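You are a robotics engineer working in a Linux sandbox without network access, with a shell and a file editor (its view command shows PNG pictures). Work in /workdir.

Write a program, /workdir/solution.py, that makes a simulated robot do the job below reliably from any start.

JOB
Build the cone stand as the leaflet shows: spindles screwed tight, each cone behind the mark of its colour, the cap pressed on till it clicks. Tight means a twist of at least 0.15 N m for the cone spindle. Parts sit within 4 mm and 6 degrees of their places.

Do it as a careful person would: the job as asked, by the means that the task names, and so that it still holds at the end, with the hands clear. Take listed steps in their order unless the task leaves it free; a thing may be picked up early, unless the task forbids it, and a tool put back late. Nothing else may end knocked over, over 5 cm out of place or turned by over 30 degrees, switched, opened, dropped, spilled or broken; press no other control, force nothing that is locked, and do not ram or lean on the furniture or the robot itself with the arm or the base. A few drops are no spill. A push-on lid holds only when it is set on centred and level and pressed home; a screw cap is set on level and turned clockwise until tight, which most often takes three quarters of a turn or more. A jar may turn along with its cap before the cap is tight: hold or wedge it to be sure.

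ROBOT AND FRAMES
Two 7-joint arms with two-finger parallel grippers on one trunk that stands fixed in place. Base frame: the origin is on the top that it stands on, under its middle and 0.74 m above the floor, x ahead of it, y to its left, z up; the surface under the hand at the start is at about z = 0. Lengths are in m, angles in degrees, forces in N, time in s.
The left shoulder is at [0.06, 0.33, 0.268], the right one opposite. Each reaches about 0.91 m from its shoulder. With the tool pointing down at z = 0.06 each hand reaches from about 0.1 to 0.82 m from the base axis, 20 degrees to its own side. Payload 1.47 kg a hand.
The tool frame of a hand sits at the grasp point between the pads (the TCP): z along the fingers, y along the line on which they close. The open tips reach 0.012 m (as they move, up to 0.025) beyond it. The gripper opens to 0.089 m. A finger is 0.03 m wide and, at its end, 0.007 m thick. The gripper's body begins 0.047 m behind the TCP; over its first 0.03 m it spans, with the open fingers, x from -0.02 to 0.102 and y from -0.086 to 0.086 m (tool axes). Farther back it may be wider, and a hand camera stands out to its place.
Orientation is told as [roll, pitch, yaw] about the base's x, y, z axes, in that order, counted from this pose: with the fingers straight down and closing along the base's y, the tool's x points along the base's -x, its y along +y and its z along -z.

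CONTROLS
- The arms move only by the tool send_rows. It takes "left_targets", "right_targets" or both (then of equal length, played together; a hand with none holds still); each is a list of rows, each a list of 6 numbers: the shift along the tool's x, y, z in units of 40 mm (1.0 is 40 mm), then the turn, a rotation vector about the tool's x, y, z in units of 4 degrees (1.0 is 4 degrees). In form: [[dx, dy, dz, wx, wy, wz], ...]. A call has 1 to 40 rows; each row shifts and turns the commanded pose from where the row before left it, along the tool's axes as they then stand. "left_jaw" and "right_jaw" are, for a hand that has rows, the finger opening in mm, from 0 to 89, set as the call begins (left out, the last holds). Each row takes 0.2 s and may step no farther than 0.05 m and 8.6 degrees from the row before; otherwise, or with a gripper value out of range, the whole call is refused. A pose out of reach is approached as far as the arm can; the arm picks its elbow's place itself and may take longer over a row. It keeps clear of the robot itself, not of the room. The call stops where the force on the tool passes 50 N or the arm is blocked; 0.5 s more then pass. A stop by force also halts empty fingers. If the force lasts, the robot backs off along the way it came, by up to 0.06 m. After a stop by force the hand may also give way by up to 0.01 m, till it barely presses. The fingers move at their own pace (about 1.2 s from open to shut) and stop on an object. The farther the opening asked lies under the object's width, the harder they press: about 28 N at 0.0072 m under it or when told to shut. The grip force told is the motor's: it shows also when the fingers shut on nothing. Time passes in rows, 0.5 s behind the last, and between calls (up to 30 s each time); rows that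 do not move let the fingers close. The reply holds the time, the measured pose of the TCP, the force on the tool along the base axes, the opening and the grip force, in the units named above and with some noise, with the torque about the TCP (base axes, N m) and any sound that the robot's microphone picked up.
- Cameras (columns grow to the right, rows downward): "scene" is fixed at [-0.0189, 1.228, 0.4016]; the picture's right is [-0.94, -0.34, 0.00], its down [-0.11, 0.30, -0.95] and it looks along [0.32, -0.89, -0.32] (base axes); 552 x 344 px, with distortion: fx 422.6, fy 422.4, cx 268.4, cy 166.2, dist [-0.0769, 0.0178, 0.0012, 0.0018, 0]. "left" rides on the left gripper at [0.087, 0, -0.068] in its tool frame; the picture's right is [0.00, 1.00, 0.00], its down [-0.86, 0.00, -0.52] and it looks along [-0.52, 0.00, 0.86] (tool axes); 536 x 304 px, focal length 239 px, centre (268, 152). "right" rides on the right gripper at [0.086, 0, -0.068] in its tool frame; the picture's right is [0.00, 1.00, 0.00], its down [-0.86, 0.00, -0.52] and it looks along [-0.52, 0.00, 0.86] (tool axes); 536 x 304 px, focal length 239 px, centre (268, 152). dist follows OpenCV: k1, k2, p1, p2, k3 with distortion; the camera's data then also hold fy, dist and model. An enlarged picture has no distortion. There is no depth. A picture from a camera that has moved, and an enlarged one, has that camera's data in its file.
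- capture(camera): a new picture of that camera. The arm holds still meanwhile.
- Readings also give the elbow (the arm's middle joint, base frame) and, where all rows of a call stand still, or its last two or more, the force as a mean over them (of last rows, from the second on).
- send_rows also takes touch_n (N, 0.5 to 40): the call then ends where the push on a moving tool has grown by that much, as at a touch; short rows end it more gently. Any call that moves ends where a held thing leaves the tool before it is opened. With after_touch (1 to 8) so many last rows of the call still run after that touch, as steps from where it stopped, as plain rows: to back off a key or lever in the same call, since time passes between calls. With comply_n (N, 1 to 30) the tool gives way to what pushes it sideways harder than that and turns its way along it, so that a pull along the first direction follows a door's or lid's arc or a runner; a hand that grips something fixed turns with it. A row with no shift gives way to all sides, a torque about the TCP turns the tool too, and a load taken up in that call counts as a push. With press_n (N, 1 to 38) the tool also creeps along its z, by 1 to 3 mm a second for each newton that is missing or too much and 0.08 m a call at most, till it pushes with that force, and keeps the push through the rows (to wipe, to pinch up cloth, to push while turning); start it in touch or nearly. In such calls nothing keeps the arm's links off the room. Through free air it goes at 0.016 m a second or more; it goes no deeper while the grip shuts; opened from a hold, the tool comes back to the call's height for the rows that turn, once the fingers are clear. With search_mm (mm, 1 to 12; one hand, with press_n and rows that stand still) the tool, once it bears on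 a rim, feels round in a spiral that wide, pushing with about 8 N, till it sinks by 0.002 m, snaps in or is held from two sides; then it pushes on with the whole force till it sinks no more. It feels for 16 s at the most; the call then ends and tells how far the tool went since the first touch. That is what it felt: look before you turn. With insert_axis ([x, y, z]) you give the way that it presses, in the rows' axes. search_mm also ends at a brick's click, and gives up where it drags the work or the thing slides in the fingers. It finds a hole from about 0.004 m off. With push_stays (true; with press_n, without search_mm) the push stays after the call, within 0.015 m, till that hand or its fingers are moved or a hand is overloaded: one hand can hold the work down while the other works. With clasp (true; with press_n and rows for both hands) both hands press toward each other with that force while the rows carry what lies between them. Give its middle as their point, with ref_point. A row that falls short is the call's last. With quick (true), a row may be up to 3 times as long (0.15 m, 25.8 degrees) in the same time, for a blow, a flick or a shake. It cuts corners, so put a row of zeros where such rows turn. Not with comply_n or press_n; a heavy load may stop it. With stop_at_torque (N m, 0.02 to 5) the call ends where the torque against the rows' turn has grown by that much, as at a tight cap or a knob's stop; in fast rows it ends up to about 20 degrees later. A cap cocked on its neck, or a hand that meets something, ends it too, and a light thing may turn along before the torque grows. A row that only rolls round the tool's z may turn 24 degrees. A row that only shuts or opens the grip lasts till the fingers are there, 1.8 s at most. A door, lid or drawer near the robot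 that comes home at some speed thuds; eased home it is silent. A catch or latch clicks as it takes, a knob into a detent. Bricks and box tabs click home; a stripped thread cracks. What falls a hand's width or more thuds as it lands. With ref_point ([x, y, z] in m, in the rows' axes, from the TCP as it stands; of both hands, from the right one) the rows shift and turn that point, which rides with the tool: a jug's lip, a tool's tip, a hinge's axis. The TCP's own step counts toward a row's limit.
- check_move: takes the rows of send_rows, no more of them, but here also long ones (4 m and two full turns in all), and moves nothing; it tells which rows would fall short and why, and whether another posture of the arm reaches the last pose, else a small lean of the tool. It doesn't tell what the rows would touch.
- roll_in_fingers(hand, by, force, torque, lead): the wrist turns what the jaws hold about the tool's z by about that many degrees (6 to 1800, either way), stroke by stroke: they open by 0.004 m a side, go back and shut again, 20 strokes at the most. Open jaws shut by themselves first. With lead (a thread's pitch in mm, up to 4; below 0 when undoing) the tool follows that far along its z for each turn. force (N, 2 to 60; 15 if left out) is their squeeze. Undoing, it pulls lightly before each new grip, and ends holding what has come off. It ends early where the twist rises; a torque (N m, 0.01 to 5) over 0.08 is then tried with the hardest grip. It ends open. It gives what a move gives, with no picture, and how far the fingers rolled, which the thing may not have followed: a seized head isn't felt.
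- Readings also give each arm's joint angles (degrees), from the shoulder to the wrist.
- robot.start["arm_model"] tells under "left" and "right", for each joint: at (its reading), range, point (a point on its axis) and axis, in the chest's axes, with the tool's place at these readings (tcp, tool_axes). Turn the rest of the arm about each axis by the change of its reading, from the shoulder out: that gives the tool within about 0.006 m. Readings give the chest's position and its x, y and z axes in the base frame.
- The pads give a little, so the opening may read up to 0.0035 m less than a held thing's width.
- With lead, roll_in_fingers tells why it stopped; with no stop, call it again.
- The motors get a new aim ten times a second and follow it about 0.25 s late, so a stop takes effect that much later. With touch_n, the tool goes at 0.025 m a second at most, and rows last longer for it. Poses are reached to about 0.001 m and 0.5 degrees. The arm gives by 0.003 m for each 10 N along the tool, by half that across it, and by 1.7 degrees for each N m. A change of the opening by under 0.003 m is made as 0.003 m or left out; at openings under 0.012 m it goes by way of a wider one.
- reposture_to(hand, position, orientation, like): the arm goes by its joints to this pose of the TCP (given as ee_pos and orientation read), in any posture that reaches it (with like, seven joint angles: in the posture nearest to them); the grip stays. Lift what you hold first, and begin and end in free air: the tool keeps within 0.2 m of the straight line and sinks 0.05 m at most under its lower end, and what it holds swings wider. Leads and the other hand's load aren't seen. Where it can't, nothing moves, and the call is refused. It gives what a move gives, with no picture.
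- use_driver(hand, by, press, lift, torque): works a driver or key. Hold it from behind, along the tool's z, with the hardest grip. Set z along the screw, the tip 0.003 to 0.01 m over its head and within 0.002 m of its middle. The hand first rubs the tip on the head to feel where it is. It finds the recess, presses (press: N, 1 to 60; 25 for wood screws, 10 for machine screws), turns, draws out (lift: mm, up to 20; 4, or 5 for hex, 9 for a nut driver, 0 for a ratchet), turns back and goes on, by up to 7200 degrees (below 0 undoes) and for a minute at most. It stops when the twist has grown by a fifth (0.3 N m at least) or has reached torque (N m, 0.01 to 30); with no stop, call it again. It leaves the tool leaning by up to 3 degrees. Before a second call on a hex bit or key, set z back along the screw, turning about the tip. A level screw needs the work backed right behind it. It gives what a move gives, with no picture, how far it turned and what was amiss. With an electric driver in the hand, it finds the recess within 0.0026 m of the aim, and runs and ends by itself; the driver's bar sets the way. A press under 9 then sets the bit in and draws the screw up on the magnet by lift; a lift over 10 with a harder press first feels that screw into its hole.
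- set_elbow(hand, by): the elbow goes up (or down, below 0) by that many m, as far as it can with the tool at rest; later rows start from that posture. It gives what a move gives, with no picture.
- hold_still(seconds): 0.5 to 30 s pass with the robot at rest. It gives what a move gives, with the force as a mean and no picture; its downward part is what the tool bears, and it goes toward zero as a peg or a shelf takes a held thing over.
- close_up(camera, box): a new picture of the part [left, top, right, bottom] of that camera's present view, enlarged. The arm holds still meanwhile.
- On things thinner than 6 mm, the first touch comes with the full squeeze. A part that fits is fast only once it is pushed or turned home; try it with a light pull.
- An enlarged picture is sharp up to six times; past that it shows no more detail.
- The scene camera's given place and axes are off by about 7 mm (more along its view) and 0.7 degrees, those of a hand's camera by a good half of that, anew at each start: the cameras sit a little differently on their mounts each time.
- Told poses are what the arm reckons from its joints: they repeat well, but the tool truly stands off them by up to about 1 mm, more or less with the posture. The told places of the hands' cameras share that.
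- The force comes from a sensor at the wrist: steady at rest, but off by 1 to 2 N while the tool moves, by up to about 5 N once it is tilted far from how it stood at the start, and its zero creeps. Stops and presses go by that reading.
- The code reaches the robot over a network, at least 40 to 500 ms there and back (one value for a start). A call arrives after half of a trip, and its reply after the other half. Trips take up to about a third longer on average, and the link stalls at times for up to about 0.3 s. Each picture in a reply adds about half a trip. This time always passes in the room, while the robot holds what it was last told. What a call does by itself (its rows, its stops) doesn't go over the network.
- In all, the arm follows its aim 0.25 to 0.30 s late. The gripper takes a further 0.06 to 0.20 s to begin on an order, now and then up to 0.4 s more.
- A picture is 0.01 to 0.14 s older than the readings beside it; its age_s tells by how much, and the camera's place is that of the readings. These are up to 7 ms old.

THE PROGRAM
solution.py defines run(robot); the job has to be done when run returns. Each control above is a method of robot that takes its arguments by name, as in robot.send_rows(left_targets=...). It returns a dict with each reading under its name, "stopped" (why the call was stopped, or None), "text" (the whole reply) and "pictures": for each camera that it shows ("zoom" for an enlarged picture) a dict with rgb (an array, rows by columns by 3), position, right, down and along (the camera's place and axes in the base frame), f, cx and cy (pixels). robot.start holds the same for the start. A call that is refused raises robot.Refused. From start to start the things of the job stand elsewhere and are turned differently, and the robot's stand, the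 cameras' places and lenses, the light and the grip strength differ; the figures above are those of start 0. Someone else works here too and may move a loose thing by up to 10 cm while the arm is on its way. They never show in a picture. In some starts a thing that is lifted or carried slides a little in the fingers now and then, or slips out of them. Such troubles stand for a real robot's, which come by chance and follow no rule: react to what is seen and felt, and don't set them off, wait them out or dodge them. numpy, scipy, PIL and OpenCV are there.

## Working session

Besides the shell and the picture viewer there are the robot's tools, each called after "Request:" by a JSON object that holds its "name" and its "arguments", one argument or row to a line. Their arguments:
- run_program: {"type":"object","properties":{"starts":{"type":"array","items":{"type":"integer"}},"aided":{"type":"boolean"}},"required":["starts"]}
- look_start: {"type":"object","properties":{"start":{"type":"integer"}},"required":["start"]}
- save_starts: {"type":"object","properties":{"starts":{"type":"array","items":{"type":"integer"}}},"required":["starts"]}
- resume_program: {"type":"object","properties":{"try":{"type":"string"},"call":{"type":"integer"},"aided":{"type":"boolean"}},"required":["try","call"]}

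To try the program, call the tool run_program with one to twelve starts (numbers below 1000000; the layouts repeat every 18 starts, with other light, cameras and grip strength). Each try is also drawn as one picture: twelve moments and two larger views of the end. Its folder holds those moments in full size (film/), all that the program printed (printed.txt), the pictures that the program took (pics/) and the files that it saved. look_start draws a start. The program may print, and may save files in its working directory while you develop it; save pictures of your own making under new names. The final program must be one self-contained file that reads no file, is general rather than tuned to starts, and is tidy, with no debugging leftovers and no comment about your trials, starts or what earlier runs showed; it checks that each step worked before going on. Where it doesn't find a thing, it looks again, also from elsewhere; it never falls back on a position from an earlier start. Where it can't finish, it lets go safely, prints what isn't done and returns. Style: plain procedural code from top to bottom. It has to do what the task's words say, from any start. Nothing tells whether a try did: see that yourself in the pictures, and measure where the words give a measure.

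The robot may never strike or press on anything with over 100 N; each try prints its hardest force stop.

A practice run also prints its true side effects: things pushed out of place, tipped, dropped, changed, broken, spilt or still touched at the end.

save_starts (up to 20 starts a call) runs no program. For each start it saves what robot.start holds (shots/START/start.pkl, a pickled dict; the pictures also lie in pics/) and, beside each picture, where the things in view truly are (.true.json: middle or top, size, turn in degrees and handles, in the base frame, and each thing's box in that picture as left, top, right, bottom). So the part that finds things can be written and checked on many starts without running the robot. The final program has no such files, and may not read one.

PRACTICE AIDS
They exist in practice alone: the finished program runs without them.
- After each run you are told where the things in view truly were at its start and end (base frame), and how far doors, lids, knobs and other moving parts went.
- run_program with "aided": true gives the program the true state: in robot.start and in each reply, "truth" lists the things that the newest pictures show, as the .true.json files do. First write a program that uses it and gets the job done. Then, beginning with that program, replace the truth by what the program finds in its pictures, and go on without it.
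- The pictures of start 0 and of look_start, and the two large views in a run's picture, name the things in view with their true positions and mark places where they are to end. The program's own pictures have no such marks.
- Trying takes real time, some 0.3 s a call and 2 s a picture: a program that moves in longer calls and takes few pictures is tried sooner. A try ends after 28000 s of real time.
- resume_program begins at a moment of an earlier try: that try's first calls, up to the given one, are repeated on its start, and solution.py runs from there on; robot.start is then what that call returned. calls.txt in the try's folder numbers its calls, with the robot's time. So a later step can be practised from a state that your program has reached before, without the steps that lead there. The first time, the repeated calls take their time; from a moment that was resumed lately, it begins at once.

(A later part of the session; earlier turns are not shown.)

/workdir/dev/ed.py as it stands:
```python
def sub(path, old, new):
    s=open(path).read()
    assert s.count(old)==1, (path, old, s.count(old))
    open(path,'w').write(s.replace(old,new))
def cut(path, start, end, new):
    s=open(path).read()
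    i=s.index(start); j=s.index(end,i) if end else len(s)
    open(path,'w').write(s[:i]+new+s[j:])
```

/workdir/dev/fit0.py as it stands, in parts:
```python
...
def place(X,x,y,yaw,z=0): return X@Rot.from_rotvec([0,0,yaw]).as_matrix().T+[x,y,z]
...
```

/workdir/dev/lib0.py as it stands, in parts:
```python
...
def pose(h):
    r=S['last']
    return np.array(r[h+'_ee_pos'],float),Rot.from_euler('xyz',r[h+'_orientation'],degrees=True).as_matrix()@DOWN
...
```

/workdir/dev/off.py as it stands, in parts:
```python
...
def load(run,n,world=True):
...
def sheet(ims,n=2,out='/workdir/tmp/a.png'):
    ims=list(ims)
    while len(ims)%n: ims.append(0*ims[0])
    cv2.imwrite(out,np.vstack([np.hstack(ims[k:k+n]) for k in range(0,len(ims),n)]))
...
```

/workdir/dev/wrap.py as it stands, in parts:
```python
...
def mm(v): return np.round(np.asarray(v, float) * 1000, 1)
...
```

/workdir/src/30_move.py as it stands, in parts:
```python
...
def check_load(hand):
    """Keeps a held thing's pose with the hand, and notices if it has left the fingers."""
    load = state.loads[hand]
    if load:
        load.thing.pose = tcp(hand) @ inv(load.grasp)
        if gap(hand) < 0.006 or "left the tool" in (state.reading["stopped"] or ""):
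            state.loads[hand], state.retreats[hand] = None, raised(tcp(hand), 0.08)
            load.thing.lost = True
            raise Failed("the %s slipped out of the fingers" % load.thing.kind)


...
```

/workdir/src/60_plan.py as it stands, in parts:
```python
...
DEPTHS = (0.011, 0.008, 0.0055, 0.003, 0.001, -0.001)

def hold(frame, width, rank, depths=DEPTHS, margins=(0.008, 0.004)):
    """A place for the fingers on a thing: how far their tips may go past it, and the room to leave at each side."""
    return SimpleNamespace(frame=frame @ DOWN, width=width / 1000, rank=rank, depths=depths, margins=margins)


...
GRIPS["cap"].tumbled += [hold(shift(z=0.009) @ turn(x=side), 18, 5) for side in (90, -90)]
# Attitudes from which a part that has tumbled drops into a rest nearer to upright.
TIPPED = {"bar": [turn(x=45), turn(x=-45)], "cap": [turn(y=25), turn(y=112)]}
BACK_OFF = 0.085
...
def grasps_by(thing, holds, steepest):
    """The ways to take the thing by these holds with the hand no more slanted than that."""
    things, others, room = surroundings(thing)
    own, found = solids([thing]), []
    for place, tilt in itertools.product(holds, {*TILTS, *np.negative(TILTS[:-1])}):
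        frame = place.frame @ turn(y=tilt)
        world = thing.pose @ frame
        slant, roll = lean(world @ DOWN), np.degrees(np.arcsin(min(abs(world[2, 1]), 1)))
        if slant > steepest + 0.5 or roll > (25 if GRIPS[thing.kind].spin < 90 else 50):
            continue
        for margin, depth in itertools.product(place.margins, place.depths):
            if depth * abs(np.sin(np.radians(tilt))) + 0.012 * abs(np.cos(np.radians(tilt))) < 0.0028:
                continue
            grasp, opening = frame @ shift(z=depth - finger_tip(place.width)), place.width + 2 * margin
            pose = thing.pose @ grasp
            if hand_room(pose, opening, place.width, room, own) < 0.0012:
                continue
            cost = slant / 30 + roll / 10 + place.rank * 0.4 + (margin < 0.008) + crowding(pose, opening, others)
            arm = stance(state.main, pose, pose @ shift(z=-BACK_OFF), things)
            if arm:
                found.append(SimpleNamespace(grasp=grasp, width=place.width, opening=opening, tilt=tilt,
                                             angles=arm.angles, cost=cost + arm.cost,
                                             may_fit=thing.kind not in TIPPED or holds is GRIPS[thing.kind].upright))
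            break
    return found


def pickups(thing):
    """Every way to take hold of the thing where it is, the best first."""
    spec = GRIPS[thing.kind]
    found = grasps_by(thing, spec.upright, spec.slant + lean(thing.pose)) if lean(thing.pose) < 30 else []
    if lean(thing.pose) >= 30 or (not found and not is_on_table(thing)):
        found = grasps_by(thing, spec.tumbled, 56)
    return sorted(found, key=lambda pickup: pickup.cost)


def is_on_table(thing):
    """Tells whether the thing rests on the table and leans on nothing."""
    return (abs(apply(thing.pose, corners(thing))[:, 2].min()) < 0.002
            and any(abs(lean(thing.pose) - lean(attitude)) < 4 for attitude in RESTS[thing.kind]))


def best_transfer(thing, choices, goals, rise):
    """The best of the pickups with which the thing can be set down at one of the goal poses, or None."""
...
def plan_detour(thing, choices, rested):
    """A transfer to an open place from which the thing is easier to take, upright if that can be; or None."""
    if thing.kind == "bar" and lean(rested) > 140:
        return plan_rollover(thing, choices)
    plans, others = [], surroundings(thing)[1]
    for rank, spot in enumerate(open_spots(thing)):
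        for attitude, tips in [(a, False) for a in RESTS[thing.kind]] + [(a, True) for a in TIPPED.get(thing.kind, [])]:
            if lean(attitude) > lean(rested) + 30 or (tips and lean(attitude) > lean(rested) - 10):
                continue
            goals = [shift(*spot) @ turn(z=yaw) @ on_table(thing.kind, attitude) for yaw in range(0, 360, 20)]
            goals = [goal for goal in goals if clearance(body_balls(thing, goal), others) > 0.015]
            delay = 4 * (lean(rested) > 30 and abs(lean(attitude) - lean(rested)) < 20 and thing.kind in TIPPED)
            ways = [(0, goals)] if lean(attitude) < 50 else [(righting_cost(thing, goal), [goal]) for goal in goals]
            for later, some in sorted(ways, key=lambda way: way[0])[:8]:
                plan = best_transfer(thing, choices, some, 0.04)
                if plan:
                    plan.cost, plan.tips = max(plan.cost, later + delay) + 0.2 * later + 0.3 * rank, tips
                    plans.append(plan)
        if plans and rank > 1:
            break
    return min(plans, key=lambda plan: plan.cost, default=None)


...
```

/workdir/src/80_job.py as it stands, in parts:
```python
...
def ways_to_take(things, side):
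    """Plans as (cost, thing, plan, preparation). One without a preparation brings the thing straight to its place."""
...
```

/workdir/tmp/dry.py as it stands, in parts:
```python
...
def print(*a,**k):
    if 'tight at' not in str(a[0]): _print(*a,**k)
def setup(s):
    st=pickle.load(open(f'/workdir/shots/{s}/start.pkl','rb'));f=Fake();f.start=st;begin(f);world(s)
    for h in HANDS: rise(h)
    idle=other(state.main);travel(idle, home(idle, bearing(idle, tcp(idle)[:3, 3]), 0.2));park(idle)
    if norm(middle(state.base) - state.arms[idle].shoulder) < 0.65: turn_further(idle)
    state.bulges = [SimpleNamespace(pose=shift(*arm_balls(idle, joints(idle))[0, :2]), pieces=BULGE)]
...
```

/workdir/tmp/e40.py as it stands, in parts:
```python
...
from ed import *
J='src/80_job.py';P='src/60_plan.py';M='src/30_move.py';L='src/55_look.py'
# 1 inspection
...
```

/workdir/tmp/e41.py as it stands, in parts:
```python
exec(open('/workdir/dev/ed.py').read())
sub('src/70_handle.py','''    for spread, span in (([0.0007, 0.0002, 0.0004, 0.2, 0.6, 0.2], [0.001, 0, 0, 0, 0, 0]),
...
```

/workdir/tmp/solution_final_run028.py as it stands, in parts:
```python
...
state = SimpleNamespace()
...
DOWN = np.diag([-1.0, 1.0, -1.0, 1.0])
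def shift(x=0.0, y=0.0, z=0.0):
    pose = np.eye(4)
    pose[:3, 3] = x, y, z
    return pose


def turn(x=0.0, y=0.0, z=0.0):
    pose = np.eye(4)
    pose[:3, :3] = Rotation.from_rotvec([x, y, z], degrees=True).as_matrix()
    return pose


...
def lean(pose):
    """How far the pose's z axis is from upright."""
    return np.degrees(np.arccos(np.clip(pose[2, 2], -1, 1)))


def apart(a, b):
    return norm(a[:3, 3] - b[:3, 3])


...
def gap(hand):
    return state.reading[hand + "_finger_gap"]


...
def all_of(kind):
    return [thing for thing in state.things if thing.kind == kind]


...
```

```bash
cd /workdir; cat dev/wrap.py; ls runs/030_start2033 | grep -v '^v[0-9]' | head -20; cat dev/drop.py dev/e_drop.py | head -80
```

```text
# ======================= development wrapper (not part of the final program) =======================
import os, pickle, time, traceback, json, glob, copy, sys
np.set_printoptions(precision=4, suppress=True, linewidth=220)
DEV = SimpleNamespace(calls=0, views=[], truth=None, log=None, t0=time.time(), shots=0)
def say(*a):
    DEV.log.write(' '.join(str(x) for x in a) + '\n'); DEV.log.flush()
def mm(v): return np.round(np.asarray(v, float) * 1000, 1)
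def prt(*a):
    say('PRINT', *a); sys.stdout.write(' '.join(str(x) for x in a) + '\n')
print = prt
_act = act
def act(control, **k):
    DEV.calls += 1
    hand = k.get('hand') or k.get('camera') or ('left' if 'left_targets' in k else 'right' if 'right_targets' in k else getattr(state, 'main', 'left'))
    short = {a: (len(b) if a.endswith('targets') else np.round(b, 3).tolist() if a != 'like' else np.round(b).astype(int).tolist()) for a, b in k.items() if a not in ('hand', 'camera', 'box', 'position', 'orientation')}
    try: r = _act(control, **k)
    except Failed as e:
        say(f'#{DEV.calls} {control} {short} REFUSED {e}'); raise
    if r.get('truth') is not None: DEV.truth = r['truth']
    extra = ' | '.join(l for l in r['text'].split('\n') if l.strip() and not l.startswith(('time_s', 'left_', 'right_', 'chest', 'left joints', 'right joints', 'truth')))
    if 'left_ee_pos' in r:
        say(f"#{DEV.calls} t{r['time_s']:.0f} {control[:6]} {hand[0]} {str(short).replace(hand + '_', '').replace(chr(39), '')} p{mm(r[hand + '_ee_pos'])} F{r[hand + '_contact_force']} M{r[hand + '_moment']} g{r[hand + '_finger_gap'] * 1e3:.1f}", ('q' + str(joints(hand).round().astype(int)).replace('  ', ' ')), 'STOP ' + r['stopped'] if r['stopped'] else '', extra[:400])
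    elif control == 'check_move' and 'every row' not in extra: say(f'#{DEV.calls} check', extra[:400])
    return r
_new_view = new_view
def new_view(hand, picture):
    v = _new_view(hand, picture); v.n = len(DEV.views)
    DEV.views.append(v.n)
    pickle.dump(dict(hand=hand, tool=v.tool, f=v.f, rgb=np.asarray(picture['rgb']), centre=v.centre, robot=v.robot, mount=state.mounts[hand], call=DEV.calls,
                     truth=DEV.truth, things=[(t.kind, t.pose, t.lost, bool(t.carrier)) for t in state.things], gap=gap(hand), load=state.loads[hand] and (state.loads[hand].thing.kind, state.loads[hand].grasp)), open(f'v{v.n:03d}.pkl', 'wb'))
    return v
def overlay(thing, view, sighting, text):
    im = np.ascontiguousarray(view.rgb.astype(np.uint8)[:, :, ::-1])
    o = outline(thing, view)
    for p in project(view, apply(thing.pose, o.points)): cv2.circle(im, (int(p[0] * 8), int(p[1] * 8)), 8, (255, 0, 255), -1, cv2.LINE_AA, 3)
    close = np.abs(sighting.misses) < max(1, 0.0007 / sighting.pixel)
    for p in project(view, apply(thing.pose, sighting.points[close])): cv2.circle(im, (int(p[0] * 8), int(p[1] * 8)), 8, (0, 255, 0), -1, cv2.LINE_AA, 3)
    cv2.putText(im, text, (3, 14), 0, .45, (0, 0, 0), 3); cv2.putText(im, text, (3, 14), 0, .45, (255, 255, 255), 1)
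    cv2.imwrite(f'o{DEV.shots:03d}.jpg', im); DEV.shots += 1
_match = match
def match(thing, view, frame, spread, span=None):
    before = thing.pose
    s = _match(thing, view, frame, spread, span)
    if view.f > 250 or state.loads[view.hand]:
        d = inv(frame) @ thing.pose @ inv(before) @ frame
        say(f'   match o{DEV.shots} v{view.n} {thing.kind} sup {s.support:.2f} n {s.shown} share {s.share:.2f} d {mm(d[:3, 3])} {rotation_vector(d).round(1)} at {mm(thing.pose[:3, 3])}')
        overlay(thing, view, s, f'o{DEV.shots} v{view.n} {thing.kind} {s.support:.2f}')
    return s
def checkpoint(tag):
    keep = {k: v for k, v in vars(state).items() if k not in ('robot', 'reading')}
    pickle.dump((keep, DEV.calls), open(f'c{DEV.calls:03d}.pkl', 'wb'))
    say(f'CHECKPOINT {DEV.calls} {tag} real {time.time() - DEV.t0:.0f}')
def wrap(name, before=None, after=None):
    inner = globals()[name]
    def outer(*a, **k):
        if before: before(*a, **k)
        r = inner(*a, **k)
        if after: after(r, *a, **k)
        return r
    globals()[name] = outer
wrap('pick', lambda t, p: say('PLAN pick', t.kind, state.main, 'tilt', p.tilt, 'cost', round(p.cost, 1), 'at', mm(t.pose[:3, 3]), 'lean', round(lean(t.pose)), p.angles.round()))
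wrap('set_down', lambda h, p: say('DETOUR to', mm(p.goal[:3, 3]), 'lean', round(lean(p.goal)), 'cost', round(p.cost, 1), p.angles.round()))
wrap('shove', lambda t, p: say('PLAN shove', t.kind, 'cost', round(p.cost, 1), mm(p.start[:3, 3]), mm(p.end[:3, 3]), 'lean', round(lean(p.start @ DOWN)), p.angles.round()))
wrap('do_step', None, lambda r, k, s: checkpoint('done ' + k))
wrap('survey', None, lambda r: checkpoint('surveyed'))
wrap('tighten', lambda s: checkpoint('before tighten'))
wrap('press_home', lambda s: checkpoint('before press'))
wrap('let_go', lambda h: say('   seated', state.loads[h].thing.kind, mm(state.loads[h].thing.pose[:3, 3]), 'lean', round(lean(state.loads[h].thing.pose), 1)))
wrap('find_again', None, lambda r, t: say('NOTE found', t.kind, mm(t.pose[:3, 3]), 'lean', round(lean(t.pose))))
wrap('pull_tight', None, lambda r, h, s: say('NOTE twist', round(s.twist, 3)))
wrap('reach_for', lambda t, p: say('PLAN reach tilt', p.tilt, 'cost', round(p.cost, 1), p.angles.round()))
wrap('sweep', None, lambda r, *a: say('   stroke', r))
_match_resting = match_resting
def match_resting(thing, view, span=0.012):
    s = _match_resting(thing, view, span)
    if span == 0.004 and view.f < 250: say('NOTE inspect', view.n, thing.kind, 'sup', round(s.support, 2), 'share', round(s.share, 2), mm(thing.pose[:3, 3]))
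    return s
_hops = hops
def hops(hand, goal, entry):
    for sunk in _hops(hand, goal, entry):
        say('   rim' , mm((state.loads[hand].thing.pose - goal)[:2, 3]), 'sunk', mm(sunk), force(hand))
        yield sunk
def layout_of(start):
    return int(np.argmin([norm(np.r_[d['left_ee_pos'], d['right_ee_pos']] - np.r_[start['left_ee_pos'], start['right_ee_pos']]) for d in (pickle.load(open(f'/workdir/shots/{s}/start.pkl', 'rb')) for s in range(18))]))
def restore(robot):
    keep, DEV.calls = pickle.load(open(RESUME, 'rb'))
    vars(state).update(keep); state.robot = robot; state.reading = robot.start
    for t in state.things:
        t.pieces = SHAPES[t.kind]
    state.tried = getattr(state, 'tried', []); state.bulges = getattr(state, 'bulges', [])
    for arm in state.arms.values(): arm.column.pieces = COLUMN
    if 'left_ee_pos' not in robot.start: act('hold_still', seconds=0.5)
_run = run
def run(robot):
    DEV.log = open('log.txt', 'w')
    try:
        if RESUME:
            restore(robot); resumed()
        else: _run(robot)
    except Exception:
        say(traceback.format_exc()); sys.stdout.write(traceback.format_exc())
    finally:
        say('END real', round(time.time() - DEV.t0), 'calls', DEV.calls, 'views', len(DEV.views))
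c047.pkl
calls.txt
film
film.png
log.txt
o000.jpg
o001.jpg
o002.jpg
o003.jpg
o004.jpg
o005.jpg
o006.jpg
o007.jpg
o008.jpg
o009.jpg
o010.jpg
o011.jpg
o012.jpg
o013.jpg
o014.jpg
# ---- dev only: lets a carried thing go on purpose, to practise the recovery
DROP = SimpleNamespace(left=None, rng=None, count=0, happened=None, rate={}, most=99)
def drop_seed():
    DROP.rng = np.random.default_rng(int(np.asarray(state.robot.start['pictures']['scene']['rgb']).sum()) if 'scene' in state.robot.start.get('pictures', {}) else 1)
def do_drop(hand, toward):
    load = state.loads[hand]; DROP.left = None; DROP.count += 1; DROP.happened = load.thing
    say('NOTE drop', load.thing.kind, 'at', mm(middle(load.thing)))
    a = state.aims[hand]; d = toward[:3, 3] - a[:3, 3]; d = d / max(norm(d), 1e-6) * min(norm(d), 0.05)
    state.loads[hand] = None
    _send(hand, [shift(*d * k / 2) @ a for k in (1, 2)], jaw=gap(hand) + 0.012)
    _send(hand, [state.aims[hand]] * 3)
    _send(hand, [state.aims[hand]], jaw=0)
    if gap(hand) > 0.006: _send(hand, [state.aims[hand]], jaw=load.opening); _send(hand, [raised(state.aims[hand], .04)]); _send(hand, [state.aims[hand]], jaw=0)
    state.loads[hand] = load
    check_load(hand)
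_send = send
def send(hand, goals, jaw=None, **options):
    if state.loads[hand] and DROP.left is not None:
        way = np.cumsum([apart(a, b) for a, b in zip([state.aims[hand]] + goals, goals)])
        if way[-1] > DROP.left:
            k = int(np.searchsorted(way, DROP.left))
            if k: _send(hand, goals[:k], jaw, **options)
            do_drop(hand, goals[-1] if 'touch_n' not in options else state.aims[hand])
        if DROP.left is not None: DROP.left -= way[-1]
    return _send(hand, goals, jaw, **options)
_reposture = reposture
def reposture(hand, pose, angles, splits=3):
    if state.loads[hand] and DROP.left is not None:
        d = apart(tcp(hand), pose)
        if d > DROP.left:
            q = joints(hand) + (angles - joints(hand)) * DROP.left / d
            _reposture(hand, forward(hand, q)[1][0], q)
            do_drop(hand, pose)
        if DROP.left is not None: DROP.left -= d
    return _reposture(hand, pose, angles, splits)
_pick0 = pick
def pick(thing, pickup):
    if DROP.rng is None: drop_seed()
    reach = 0.1 + norm((middle(thing) - middle(state.base))[:2]) + {'dish': .25, 'spindle': .25, 'red cone': .3, 'yellow cone': .3, 'lower pole': .1, 'upper pole': .2, 'bar': .35, 'cap': .35}[thing.kind]
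    DROP.left = DROP.rng.uniform(0.03, reach) if DROP.count < DROP.most and DROP.rng.random() < DROP.rate.get(thing.kind, 0) else None
    _pick0(thing, pickup)
def true_of(thing, near):
    name = {'dish': 'cone dish', 'spindle': 'cone spindle', 'red cone': 'thread cone', 'yellow cone': 'thread cone', 'bar': 'thread guide bar', 'cap': 'pole cap'}.get(thing.kind, thing.kind)
    mine = [t for t in (DEV.truth or []) if t['name'] == name]
    others = [middle(t) for t in standing_things() if t is not thing and t.kind.split()[-1] == thing.kind.split()[-1] and not t.kind.endswith('pole')]
    mine = [t for t in mine if all(norm(np.array(t['centre']) - o) > 0.015 for o in others)]
    return min(mine, key=lambda t: norm((np.array(t['centre']) - near)[:2]), default=None)
def collect(thing):
    hand = state.main; point = np.r_[middle(thing)[:2], 0.02]; rec = dict(kind=thing.kind, held=thing.pose, index=next(i for i, t in enumerate(state.things) if t is thing), whole=[], zoom=[], fine=[], near=[], truth=None)
    retreat(hand); rise(hand); set_jaw(hand, 0.089)
    for swing in (0, -70, -135, 70, 135):
        pose = viewpoint(hand, point, 0.46, swing, 18)
        if not is_free(hand, pose): continue
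        try: travel(hand, pose)
        except Failed as e: say('NOTE', e); continue
        rec['whole'].append(take(hand).n)
        t = true_of(thing, point); rec['truth'] = t or rec['truth']
        rec['zoom'].append(take(hand, point[None], 0.15).n)
        if rec['truth'] and len(rec['fine']) < 3: rec['fine'].append(take(hand, np.array([rec['truth']['centre']]), max(rec['truth']['size']) / 2 + 0.015).n)
    if rec['truth'] and thing.kind in ('cap', 'bar') and rec['truth']['centre'][2] > -0.01:
        for swing in (0, -70, 70, -135, 135):
            pose = viewpoint(hand, np.array(rec['truth']['centre']), 0.24, swing, 35)
            if len(rec['near']) < 2 and is_free(hand, pose):
                try: travel(hand, pose); rec['near'].append(take(hand, np.array([rec['truth']['centre']]), 0.025).n)
                except Failed as e: say('NOTE', e)
    rec['greys'] = state.greys; rec['area'] = state.area; rec['bulges'] = state.bulges
    pickle.dump(rec, open(f'd{DROP.count:02d}.pkl', 'wb')); checkpoint('collected')
    say('NOTE drop result', DROP.count, thing.kind, rec['truth'] and {k: rec['truth'][k] for k in ('centre', 'yaw', 'tilt', 'foot_top_z')})
    return rec
def tighten(spindle): spindle.done = True
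def build():
    drop_seed(); kinds = ['dish', 'spindle', 'yellow cone', 'red cone', 'lower pole', 'upper pole', 'bar', 'cap']
    first = int(DROP.rng.choice([0, 0, 1, 2, 2, 4, 4])); say("NOTE first", first)
    for kind, side in open_steps():
        budget = 0 if kinds.index(kind) < first else (1 if first == 0 and kind != 'dish' else 2 if kind in ('dish', 'spindle', 'bar', 'cap') or first == 4 else 1)
        for attempt in range(4):
            DROP.rate = {kind: 1 if budget else 0}; DROP.happened = None
            if state.reading['time_s'] > 1250: return
            if not budget and kinds.index(kind) >= max(first, 4): break
            try:
```

```bash
cd /workdir && cat > tmp/v1.py <<'E'
exec(open('/workdir/dev/off.py').read())
ims=[]
for n in (62,63,68,69,70,22):
    v=load((30,2033),n);ims.append(cv2.resize(v.rgb.astype(np.uint8)[:,:,::-1],(640,363)))
sheet(ims,2)
E
python tmp/v1.py; sed -n 230,262p runs/030_start2033/log.txt | sed -E 's/ +/ /g' | cut -c1-170; sed -n 250,262p runs/030_start2033/calls.txt | cut -c1-120
```

```text
PRINT Trouble: the dish slipped out of the fingers.
#256 t398 send_r l {targets: 1, jaw: 30.0} p[155.9 395.5 83.4] F[-0.3, -0.1, -0.2] M[0.01, -0.04, 0.01] g30.1 q[-29 -81 -68 180 -41 86 20] 
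#257 t400 send_r l {targets: 6} p[156.4 395.3 163.9] F[-0.3, -0.1, -0.1] M[0.01, -0.04, 0.01] g30.1 q[-20 -89 -49 171 -22 97 28] 
 match o33 v64 dish sup 0.06 n 96 share 0.74 d [ 0.9 -0.1 5.4] [0.3 1.1 0. ] at [224.7 313.5 23.4]
#259 t402 send_r l {targets: 2} p[156.5 395.4 238.6] F[-0.3, -0.1, -0.2] M[0.01, -0.05, 0.01] g30.1 q[-29 -75 -29 161 -2 100 17] 
#260 t405 repost l {like: [5, -61, 0, 136, 0, 90, 0]} p[279.1 310.3 400. ] F[-0.2, 0.0, 0.2] M[0.0, -0.03, -0.01] g30.1 q[ 5 -61 0 136 0 90 0] 
#261 t406 send_r l {targets: 1} p[279.5 309.1 400. ] F[-0.2, 0.0, 0.1] M[0.01, -0.03, 0.0] g30.1 q[ 5 -61 0 136 0 89 0] 
 match o34 v65 dish sup 0.00 n 90 share 0.78 d [0. 0. 0.] [ 0. 0. -0.] at [224.8 314.4 18. ]
#263 t408 repost l {like: [35, -56, 0, 135, 0, 86, 0]} p[260. 187.5 399.8] F[-0.7, 0.5, -0.1] M[-0.05, -0.07, -0.01] g30.1 q[ 34 -56 1 135 1 86 -1] 
#264 t409 send_r l {targets: 1} p[260.2 187.8 400.3] F[-0.1, 0.2, -0.1] M[-0.02, -0.03, -0.02] g30.1 q[ 34 -56 0 134 1 86 -1] 
 match o35 v66 dish sup 0.00 n 79 share 0.67 d [0. 0. 0.] [ 0. 0. -0.] at [224.8 314.4 18. ]
#266 t412 send_r l {targets: 1, jaw: 89.0} p[260.2 187.8 400.2] F[-0.2, 0.1, 0.0] M[-0.01, -0.03, -0.01] g88.3 q[ 34 -56 0 134 1 86 -1] 
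#267 t413 repost l {like: [4, -49, 0, 131, 0, 90, 0]} p[310.9 316.3 388.6] F[-0.4, 0.1, 0.1] M[0.0, -0.07, -0.01] g88.3 q[ 4 -49 0 131 0 90 0] 
#268 t415 repost l {like: [-28, -41, -1, 127, 0, 94, 0]} p[285.3 454. 377.9] F[-0.5, -0.1, 0.2] M[0.02, -0.07, 0.0] g88.3 q[-27 -42 -1 127 0 94 0] 
#269 t416 send_r l {targets: 1} p[285.4 453.7 377.8] F[-0.5, -0.2, 0.1] M[0.04, -0.07, -0.01] g88.3 q[-27 -42 -1 128 -1 94 0] 
#271 t418 repost l {like: [-68, -50, 0, 132, 0, 99, 30]} p[138.5 524.2 377.6] F[-0.3, 0.0, 0.2] M[0.0, -0.06, 0.0] g88.3 q[-68 -51 0 132 0 99 30] 
#272 t419 send_r l {targets: 1} p[139. 524.1 377.5] F[-0.2, -0.2, 0.2] M[0.03, -0.04, 0.0] g88.3 q[-68 -51 0 132 0 99 30] 
#274 t421 repost l {like: [-28, -50, 0, 131, 0, 99, 0]} p[244.9 431.6 378.3] F[-0.3, 0.0, 0.3] M[0.01, -0.05, -0.01] g88.3 q[-28 -50 0 131 -1 99 0] 
#275 t422 repost l {like: [10, -50, 0, 131, 0, 99, -32]} p[269.3 292.2 378.4] F[-0.4, -0.1, 0.1] M[0.01, -0.05, -0.01] g88.3 q[ 11 -50 0 131 0 98 -31] 
#276 t423 send_r l {targets: 1} p[269.3 292.3 378.3] F[-0.3, 0.0, 0.0] M[0.0, -0.05, -0.01] g88.3 q[ 11 -50 0 132 0 98 -31] 
#278 t425 repost l {like: [53, -70, 0, 137, 0, 113, -54]} p[123.3 248.6 378.3] F[-0.3, -0.1, 0.1] M[0.02, -0.06, -0.01] g88.8 q[ 53 -70 0 136 0 113 -54] 
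#279 t426 send_r l {targets: 1} p[123.5 248.6 378.4] F[-0.1, -0.1, 0.1] M[0.02, -0.02, -0.01] g88.8 q[ 52 -70 0 136 0 113 -54] 
#281 t435 repost l {like: [14, -62, -1, 141, 0, 101, -27]} p[217.6 294.5 345. ] F[-0.5, -0.3, 0.1] M[0.04, -0.08, -0.01] g88.3 q[ 14 -62 -1 141 0 101 -27] 
#282 t437 repost l {like: [-25, -55, -1, 146, -1, 89, 0]} p[246.8 422.9 302.4] F[-0.3, -0.2, 0.2] M[0.03, -0.06, -0.01] g88.3 q[-25 -55 -1 146 -1 89 0] 
#283 t438 send_r l {targets: 1} p[247.1 422. 302.4] F[-0.4, -0.1, 0.2] M[0.02, -0.07, -0.01] g88.3 q[-25 -55 -1 146 -1 89 0] 
#285 t440 repost l {like: [-58, -64, 0, 149, 0, 95, 38]} p[150.5 473.3 302.3] F[-0.3, -0.1, 0.1] M[0.01, -0.04, 0.0] g88.3 q[-57 -64 0 149 0 95 38] 
#286 t440 send_r l {targets: 1} p[150.8 473.2 302.6] F[-0.2, -0.2, 0.2] M[0.04, -0.04, 0.0] g88.3 q[-57 -64 0 149 0 95 38] 
#288 t442 repost l {like: [-25, -64, 0, 149, 0, 95, 0]} p[213.3 405.4 302.5] F[-0.7, 0.1, 0.2] M[0.0, -0.1, -0.02] g88.3 q[-25 -64 -1 149 -1 95 0] 
#289 t444 repost l {like: [6, -63, 0, 149, 0, 94, -39]} p[232.6 314.8 302.2] F[-0.1, 0.3, 0.1] M[-0.04, -0.03, -0.01] g88.8 q[ 6 -63 0 149 0 94 -39] 
#290 t445 send_r l {targets: 1} p[232.6 315.1 302.4] F[-0.4, 0.0, 0.2] M[0.0, -0.06, -0.01] g88.3 q[ 6 -63 0 149 0 94 -39] 
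NOTE found dish [166.1 380.5 26.4] lean 29
PRINT Trouble: there is no way to take the dish.
 match o36 v74 dish sup 0.11 n 95 share 0.82 d [ 3.4 -1. 2.1] [-0.1 0.6 -0. ] at [223.8 311. 20.1]
250 415.8 s capture
251 417.6 s reposture_to
252 418.6 s send_rows
253 418.8 s capture
254 420.6 s reposture_to
255 422.3 s reposture_to
256 423.2 s send_rows
257 423.4 s capture
258 425.3 s reposture_to
259 426.2 s send_rows
260 426.4 s capture
261 435.0 s reposture_to
262 436.7 s reposture_to
```

View /workdir/tmp/a.png

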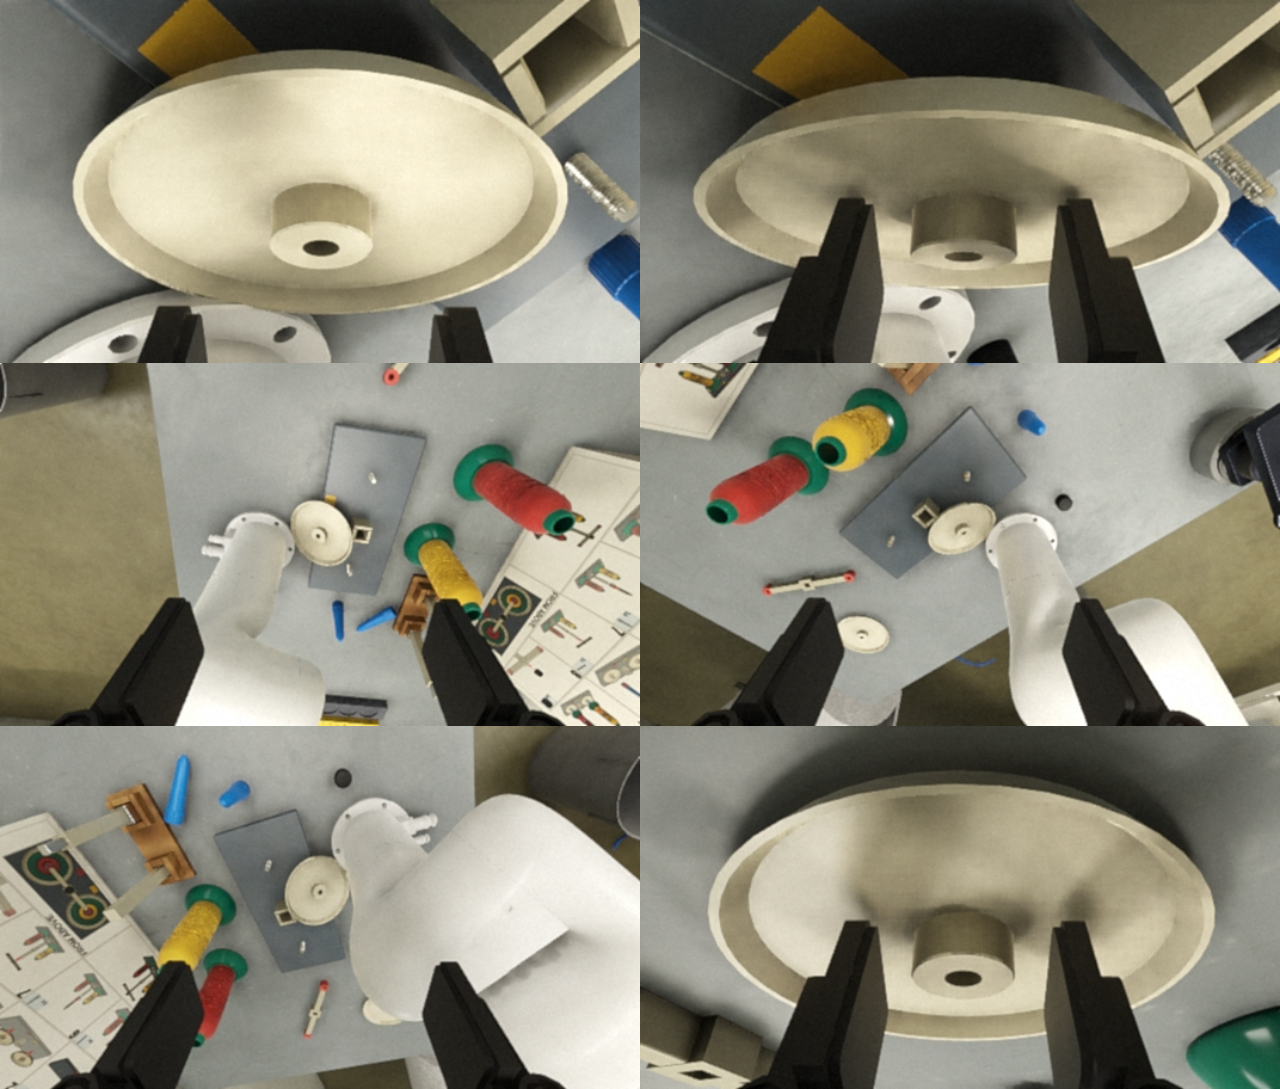

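```bash
cd /workdir && cp -r src tmp/src_run030 && cat > tmp/e42.py <<'E'
exec(open('/workdir/dev/ed.py').read())
P='src/60_plan.py'
cut(P,'def hold(frame','# Attitudes from which','''def hold(frame, width, rank, depths=DEPTHS, margins=(0.008, 0.004), roll=50, may_fit=False):
    """A place for the fingers on a thing.

    It tells how far their tips may go past it, the room to leave at each side, how far from level they may close,
    and whether the thing can go straight to its place when held there.
    """
    return SimpleNamespace(frame=frame @ DOWN, width=width / 1000, rank=rank, depths=depths, margins=margins,
                           roll=roll, may_fit=may_fit)


def holds_round(width, heights, spin, may_fit=True):
    """Holds across a thing's axis, at these heights (in mm) and all round it."""
    return [hold(shift(z=height / 1000) @ turn(z=angle), width, rank, roll=25 if spin < 90 else 50, may_fit=may_fit)
            for rank, height in enumerate(heights) for angle in range(0, 360, spin)]


def grip(width, upright, tumbled=(), spin=20, slant=45):
    """A thing's holds when it is upright and when it has tumbled, and how far the hand may slant at it."""
    return SimpleNamespace(upright=holds_round(width, upright, spin), tumbled=holds_round(width, tumbled, spin),
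                           spin=spin, slant=slant)


GRIPS = {"dish": grip(24, [10], [10], slant=25),
         "spindle": grip(22, [73], [45, 62, 28, 10]),
         "red cone": grip(52, [132], [95, 120, 70]),
         "yellow cone": grip(52, [132], [95, 120, 70]),
         "lower pole": grip(16, [126, 138], [100, 75, 125, 50, 25, 140, 10], spin=90),
         "upper pole": grip(16, [120], [95, 70, 120, 50], spin=90),
         "bar": grip(24, [13], spin=180, slant=25),
         "cap": grip(25, [13])}
GRIPS["dish"].tumbled += [
    hold(turn(z=angle) @ shift(0, 0.0565, 0.009) @ turn(x=-30) @ turn(z=spin), 3, 3, [0.007, 0.0055, 0.004])
    for angle in range(0, 360, 20) for spin in (0, 180)]
GRIPS["bar"].tumbled += [
    hold(shift(x / 1000, 0, 0.008) @ turn(x=side) @ turn(z=spin) @ shift(z=(across if side % 180 else 16) / 2000),
         16 if side % 180 else across, abs(x) / 30, [0.007], [0.004])
    for x, across in ((0, 24), (32, 12), (-32, 12), (58, 12), (-58, 12))
    for side in range(0, 360, 90) for spin in (0, 180)]
GRIPS["cap"].tumbled += holds_round(25, [9, 6, 12], 20, may_fit=False) + [
    hold(shift(z=0.009) @ turn(x=side), 18, 5, roll=25) for side in (90, -90)]
''')
sub(P,'roll > (25 if GRIPS[thing.kind].spin < 90 else 50)','roll > place.roll')
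sub(P,'''                                             angles=arm.angles, cost=cost + arm.cost,
                                             may_fit=thing.kind not in TIPPED or holds is GRIPS[thing.kind].upright))
''','''                                             angles=arm.angles, cost=cost + arm.cost, may_fit=place.may_fit))
''')
sub(P,'''    if lean(thing.pose) >= 30 or (not found and not is_on_table(thing)):
        found = grasps_by(thing, spec.tumbled, 56)
''','''    if lean(thing.pose) >= 30 or (not found and not is_on_table(thing)):
        found = grasps_by(thing, spec.tumbled, 56)
    elif thing.kind == "dish" and all(pickup.cost > 5 for pickup in found):
        found = grasps_by(thing, spec.tumbled, 56)
''')
sub('src/30_move.py','if gap(hand) < 0.006 or "left','if gap(hand) < min(0.006, load.width - 0.004) or "left')
E
python tmp/e42.py; cat > tmp/p1.py <<'E'
exec(open('/workdir/tmp/dry.py').read().split('for s in eval')[0])
setup(17)
for n in (40+17,74):
    v=load((30,2033),n);state.base=all_of('base')[0]
    t=min(all_of('dish'),key=lambda t:apart(t.pose,state.base.pose));t.lost=False
    print(n,mm(t.pose[:3,3]),lean(t.pose))
    t0=time.time();ps=pickups(t);print(len(ps),time.time()-t0)
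    for p in ps[:4]: print('  ',round(p.cost,1),p.width,p.opening,p.tilt,mm((t.pose@p.grasp)[:3,3]),p.angles.round(),lean(t.pose@p.grasp@DOWN))
    for c,th,pl,prep in ways_to_take([t],1): print(' plan',round(c,1),prep and prep.__name__,pl.pickup.width,mm(pl.goal[:3,3]))
    print(time.time()-t0)
E
python tmp/p1.py
```

```text
57 [164.6 384.6  25.4] 28.852055250179877
126 9.227479934692383
   3.1 0.003 0.019 -37 [209.2 365.6  75.7] [-34. -37.   1. 161.  10.  78.  32.] 23.29160973951657
   3.1 0.003 0.019 -45 [210.  368.   74.4] [-35. -25.  -3. 155.  11.  79.  27.] 31.175526462381274
   3.3 0.003 0.019 -45 [202.2 347.3  69.3] [-15. -33.  -2. 159.   4.  78.  34.] 24.80073016343639
   3.6 0.003 0.019 -45 [197.4 426.2  69.5] [-12. -34.   2. 161. -13.  75. -51.] 24.90114038371398
28.919586420059204
74 [166.1 380.5  26.4] 28.559446113937177
137 9.228657960891724
   3.1 0.003 0.019 -37 [211.4 362.6  76.5] [-31. -37.  -2. 161.   9.  78.  34.] 23.484262645718527
   3.1 0.003 0.019 -45 [212.2 365.   75.2] [-39. -26.   1. 155.  12.  80.  27.] 31.356072677669697
   3.4 0.003 0.019 -45 [204.9 344.1  70.2] [-18. -32.   1. 159.   6.  78.  34.] 25.07500278753797
   4.0 0.003 0.019 -30 [210.4 360.   75.9] [-24. -47.  -2. 165.   6.  77.  42.] 16.689253138751948
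31.586717128753662
```

```bash
cd /workdir && cat > tmp/e43.py <<'E'
exec(open('/workdir/dev/ed.py').read())
P='src/60_plan.py'
sub(P,'''    if lean(thing.pose) >= 30 or (not found and not is_on_table(thing)):
        found = grasps_by(thing, spec.tumbled, 56)
    elif thing.kind == "dish" and all(pickup.cost > 5 for pickup in found):
        found = grasps_by(thing, spec.tumbled, 56)
''','''    if lean(thing.pose) >= 30 or (all(pickup.cost > 5 for pickup in found) and not is_on_table(thing)):
        found += grasps_by(thing, spec.tumbled, 56)
''')
sub(P,'TIPPED = {"bar": [turn(x=45), turn(x=-45)], "cap": [turn(y=25), turn(y=112)]}','TIPPED = {"dish": [turn(y=11)], "bar": [turn(x=45), turn(x=-45)], "cap": [turn(y=25), turn(y=112)]}')
sub(P,'(tips and lean(attitude) > lean(rested) - 10):','(tips and lean(attitude) > max(lean(rested) - 10, 20)):')
sub(P,'max(plan.cost, later + delay) + 0.2 * later + 0.3 * rank, tips','max(plan.cost, later + delay) + 0.2 * later + 0.3 * rank + 0.5 * tips, tips')
E
python tmp/e43.py; grep -n "0.5 \* tips" src/60_plan.py | awk '{print length}'; python tmp/p1.py
```

```text
122
57 [164.6 384.6  25.4] 28.852055250179877
126 8.89979076385498
   3.1 0.003 0.019 -37 [209.2 365.6  75.7] [-34. -37.   1. 161.  10.  78.  32.] 23.29160973951657
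   3.1 0.003 0.019 -45 [210.  368.   74.4] [-35. -25.  -3. 155.  11.  79.  27.] 31.175526462381274
   3.3 0.003 0.019 -45 [202.2 347.3  69.3] [-15. -33.  -2. 159.   4.  78.  34.] 24.80073016343639
   3.6 0.003 0.019 -45 [197.4 426.2  69.5] [-12. -34.   2. 161. -13.  75. -51.] 24.90114038371398
 plan 4.9 carry 0.003 [363.  649.2   9.9]
23.3425931930542
74 [166.1 380.5  26.4] 28.559446113937177
137 8.4570631980896
   3.1 0.003 0.019 -37 [211.4 362.6  76.5] [-31. -37.  -2. 161.   9.  78.  34.] 23.484262645718527
   3.1 0.003 0.019 -45 [212.2 365.   75.2] [-39. -26.   1. 155.  12.  80.  27.] 31.356072677669697
   3.4 0.003 0.019 -45 [204.9 344.1  70.2] [-18. -32.   1. 159.   6.  78.  34.] 25.07500278753797
   4.0 0.003 0.019 -30 [210.4 360.   75.9] [-24. -47.  -2. 165.   6.  77.  42.] 16.689253138751948
 plan 4.9 carry 0.003 [363.  649.2   9.9]
21.807794094085693
```

```bash
cd /workdir && cat > tmp/e44.py <<'E'
exec(open('/workdir/dev/ed.py').read())
P='src/60_plan.py'
sub(P,' + 0.3 * rank + 0.5 * tips, tips',' + 0.3 * rank, tips')
sub(P,'plan = best_transfer(thing, choices, some, 0.04)','plan = best_transfer(thing, [c for c in choices if not (tips and c.may_fit)], some, 0.04)')
cut(P,'def hold(frame','def holds_round','''def hold(frame, width, rank, depths=DEPTHS, margins=(0.008, 0.004), tilt=180, roll=50, may_fit=False):
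    """A place for the fingers on a thing.

    It tells how far their tips may go past it, the room to leave at each side, how far they may be tilted
    and close off level, and whether the thing can go straight to its place when held there.
    """
    return SimpleNamespace(frame=frame @ DOWN, width=width / 1000, rank=rank, depths=depths, margins=margins,
                           tilt=tilt, roll=roll, may_fit=may_fit)


''')
sub(P,'3, 3, [0.007, 0.0055, 0.004])','3, 3, [0.005], tilt=20)')
sub(P,'if slant > steepest + 0.5 or roll > place.roll:','if slant > steepest + 0.5 or abs(tilt) > place.tilt or roll > place.roll:')
E
python tmp/e44.py; awk 'length>120' src/*.py; python tmp/p1.py
```

```text
57 [164.6 384.6  25.4] 28.852055250179877
65 4.700109481811523
   4.4 0.003 0.019 -20 [181.7 440.3  65.2] [-88. -20.  -3. 158.  23.  79.  38.] 42.840599001362385
   4.4 0.003 0.019 -10 [183.9 438.7  67.2] [-80. -32.  -2. 163.  20.  77.  48.] 33.22529175241103
   4.9 0.003 0.019 0 [186.3 436.7  68.7] [-71. -42.  -0. 166.  16.  76.  60.] 23.882239435967964
   5.0 0.003 0.019 20 [191.2 432.3  70.1] [-109.  -87.   53.  162.   47.  105.   40.] 9.862014210730841
 plan 5.6 carry 0.003 [363.  649.2   9.9]
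14.452728986740112
74 [166.1 380.5  26.4] 28.559446113937177
65 5.247003555297852
   4.7 0.003 0.019 -10 [184.2 435.   68.1] [-80. -34.  -3. 164.  20.  77.  50.] 33.11380379403754
   5.2 0.003 0.019 -20 [174.3 440.8  62.1] [-61. -41.  -1. 165.   9.  73. -90.] 18.957107756838976
   5.2 0.003 0.019 20 [174.3 440.8  62.1] [-61. -41.  -1. 165.   9.  73.  90.] 18.957107756838976
   5.3 0.003 0.019 0 [186.6 433.1  69.6] [-69. -44.  -2. 166.  15.  76.  63.] 23.807986554933372
 plan 5.9 carry 0.003 [363.  649.2   9.9]
15.162859678268433
```

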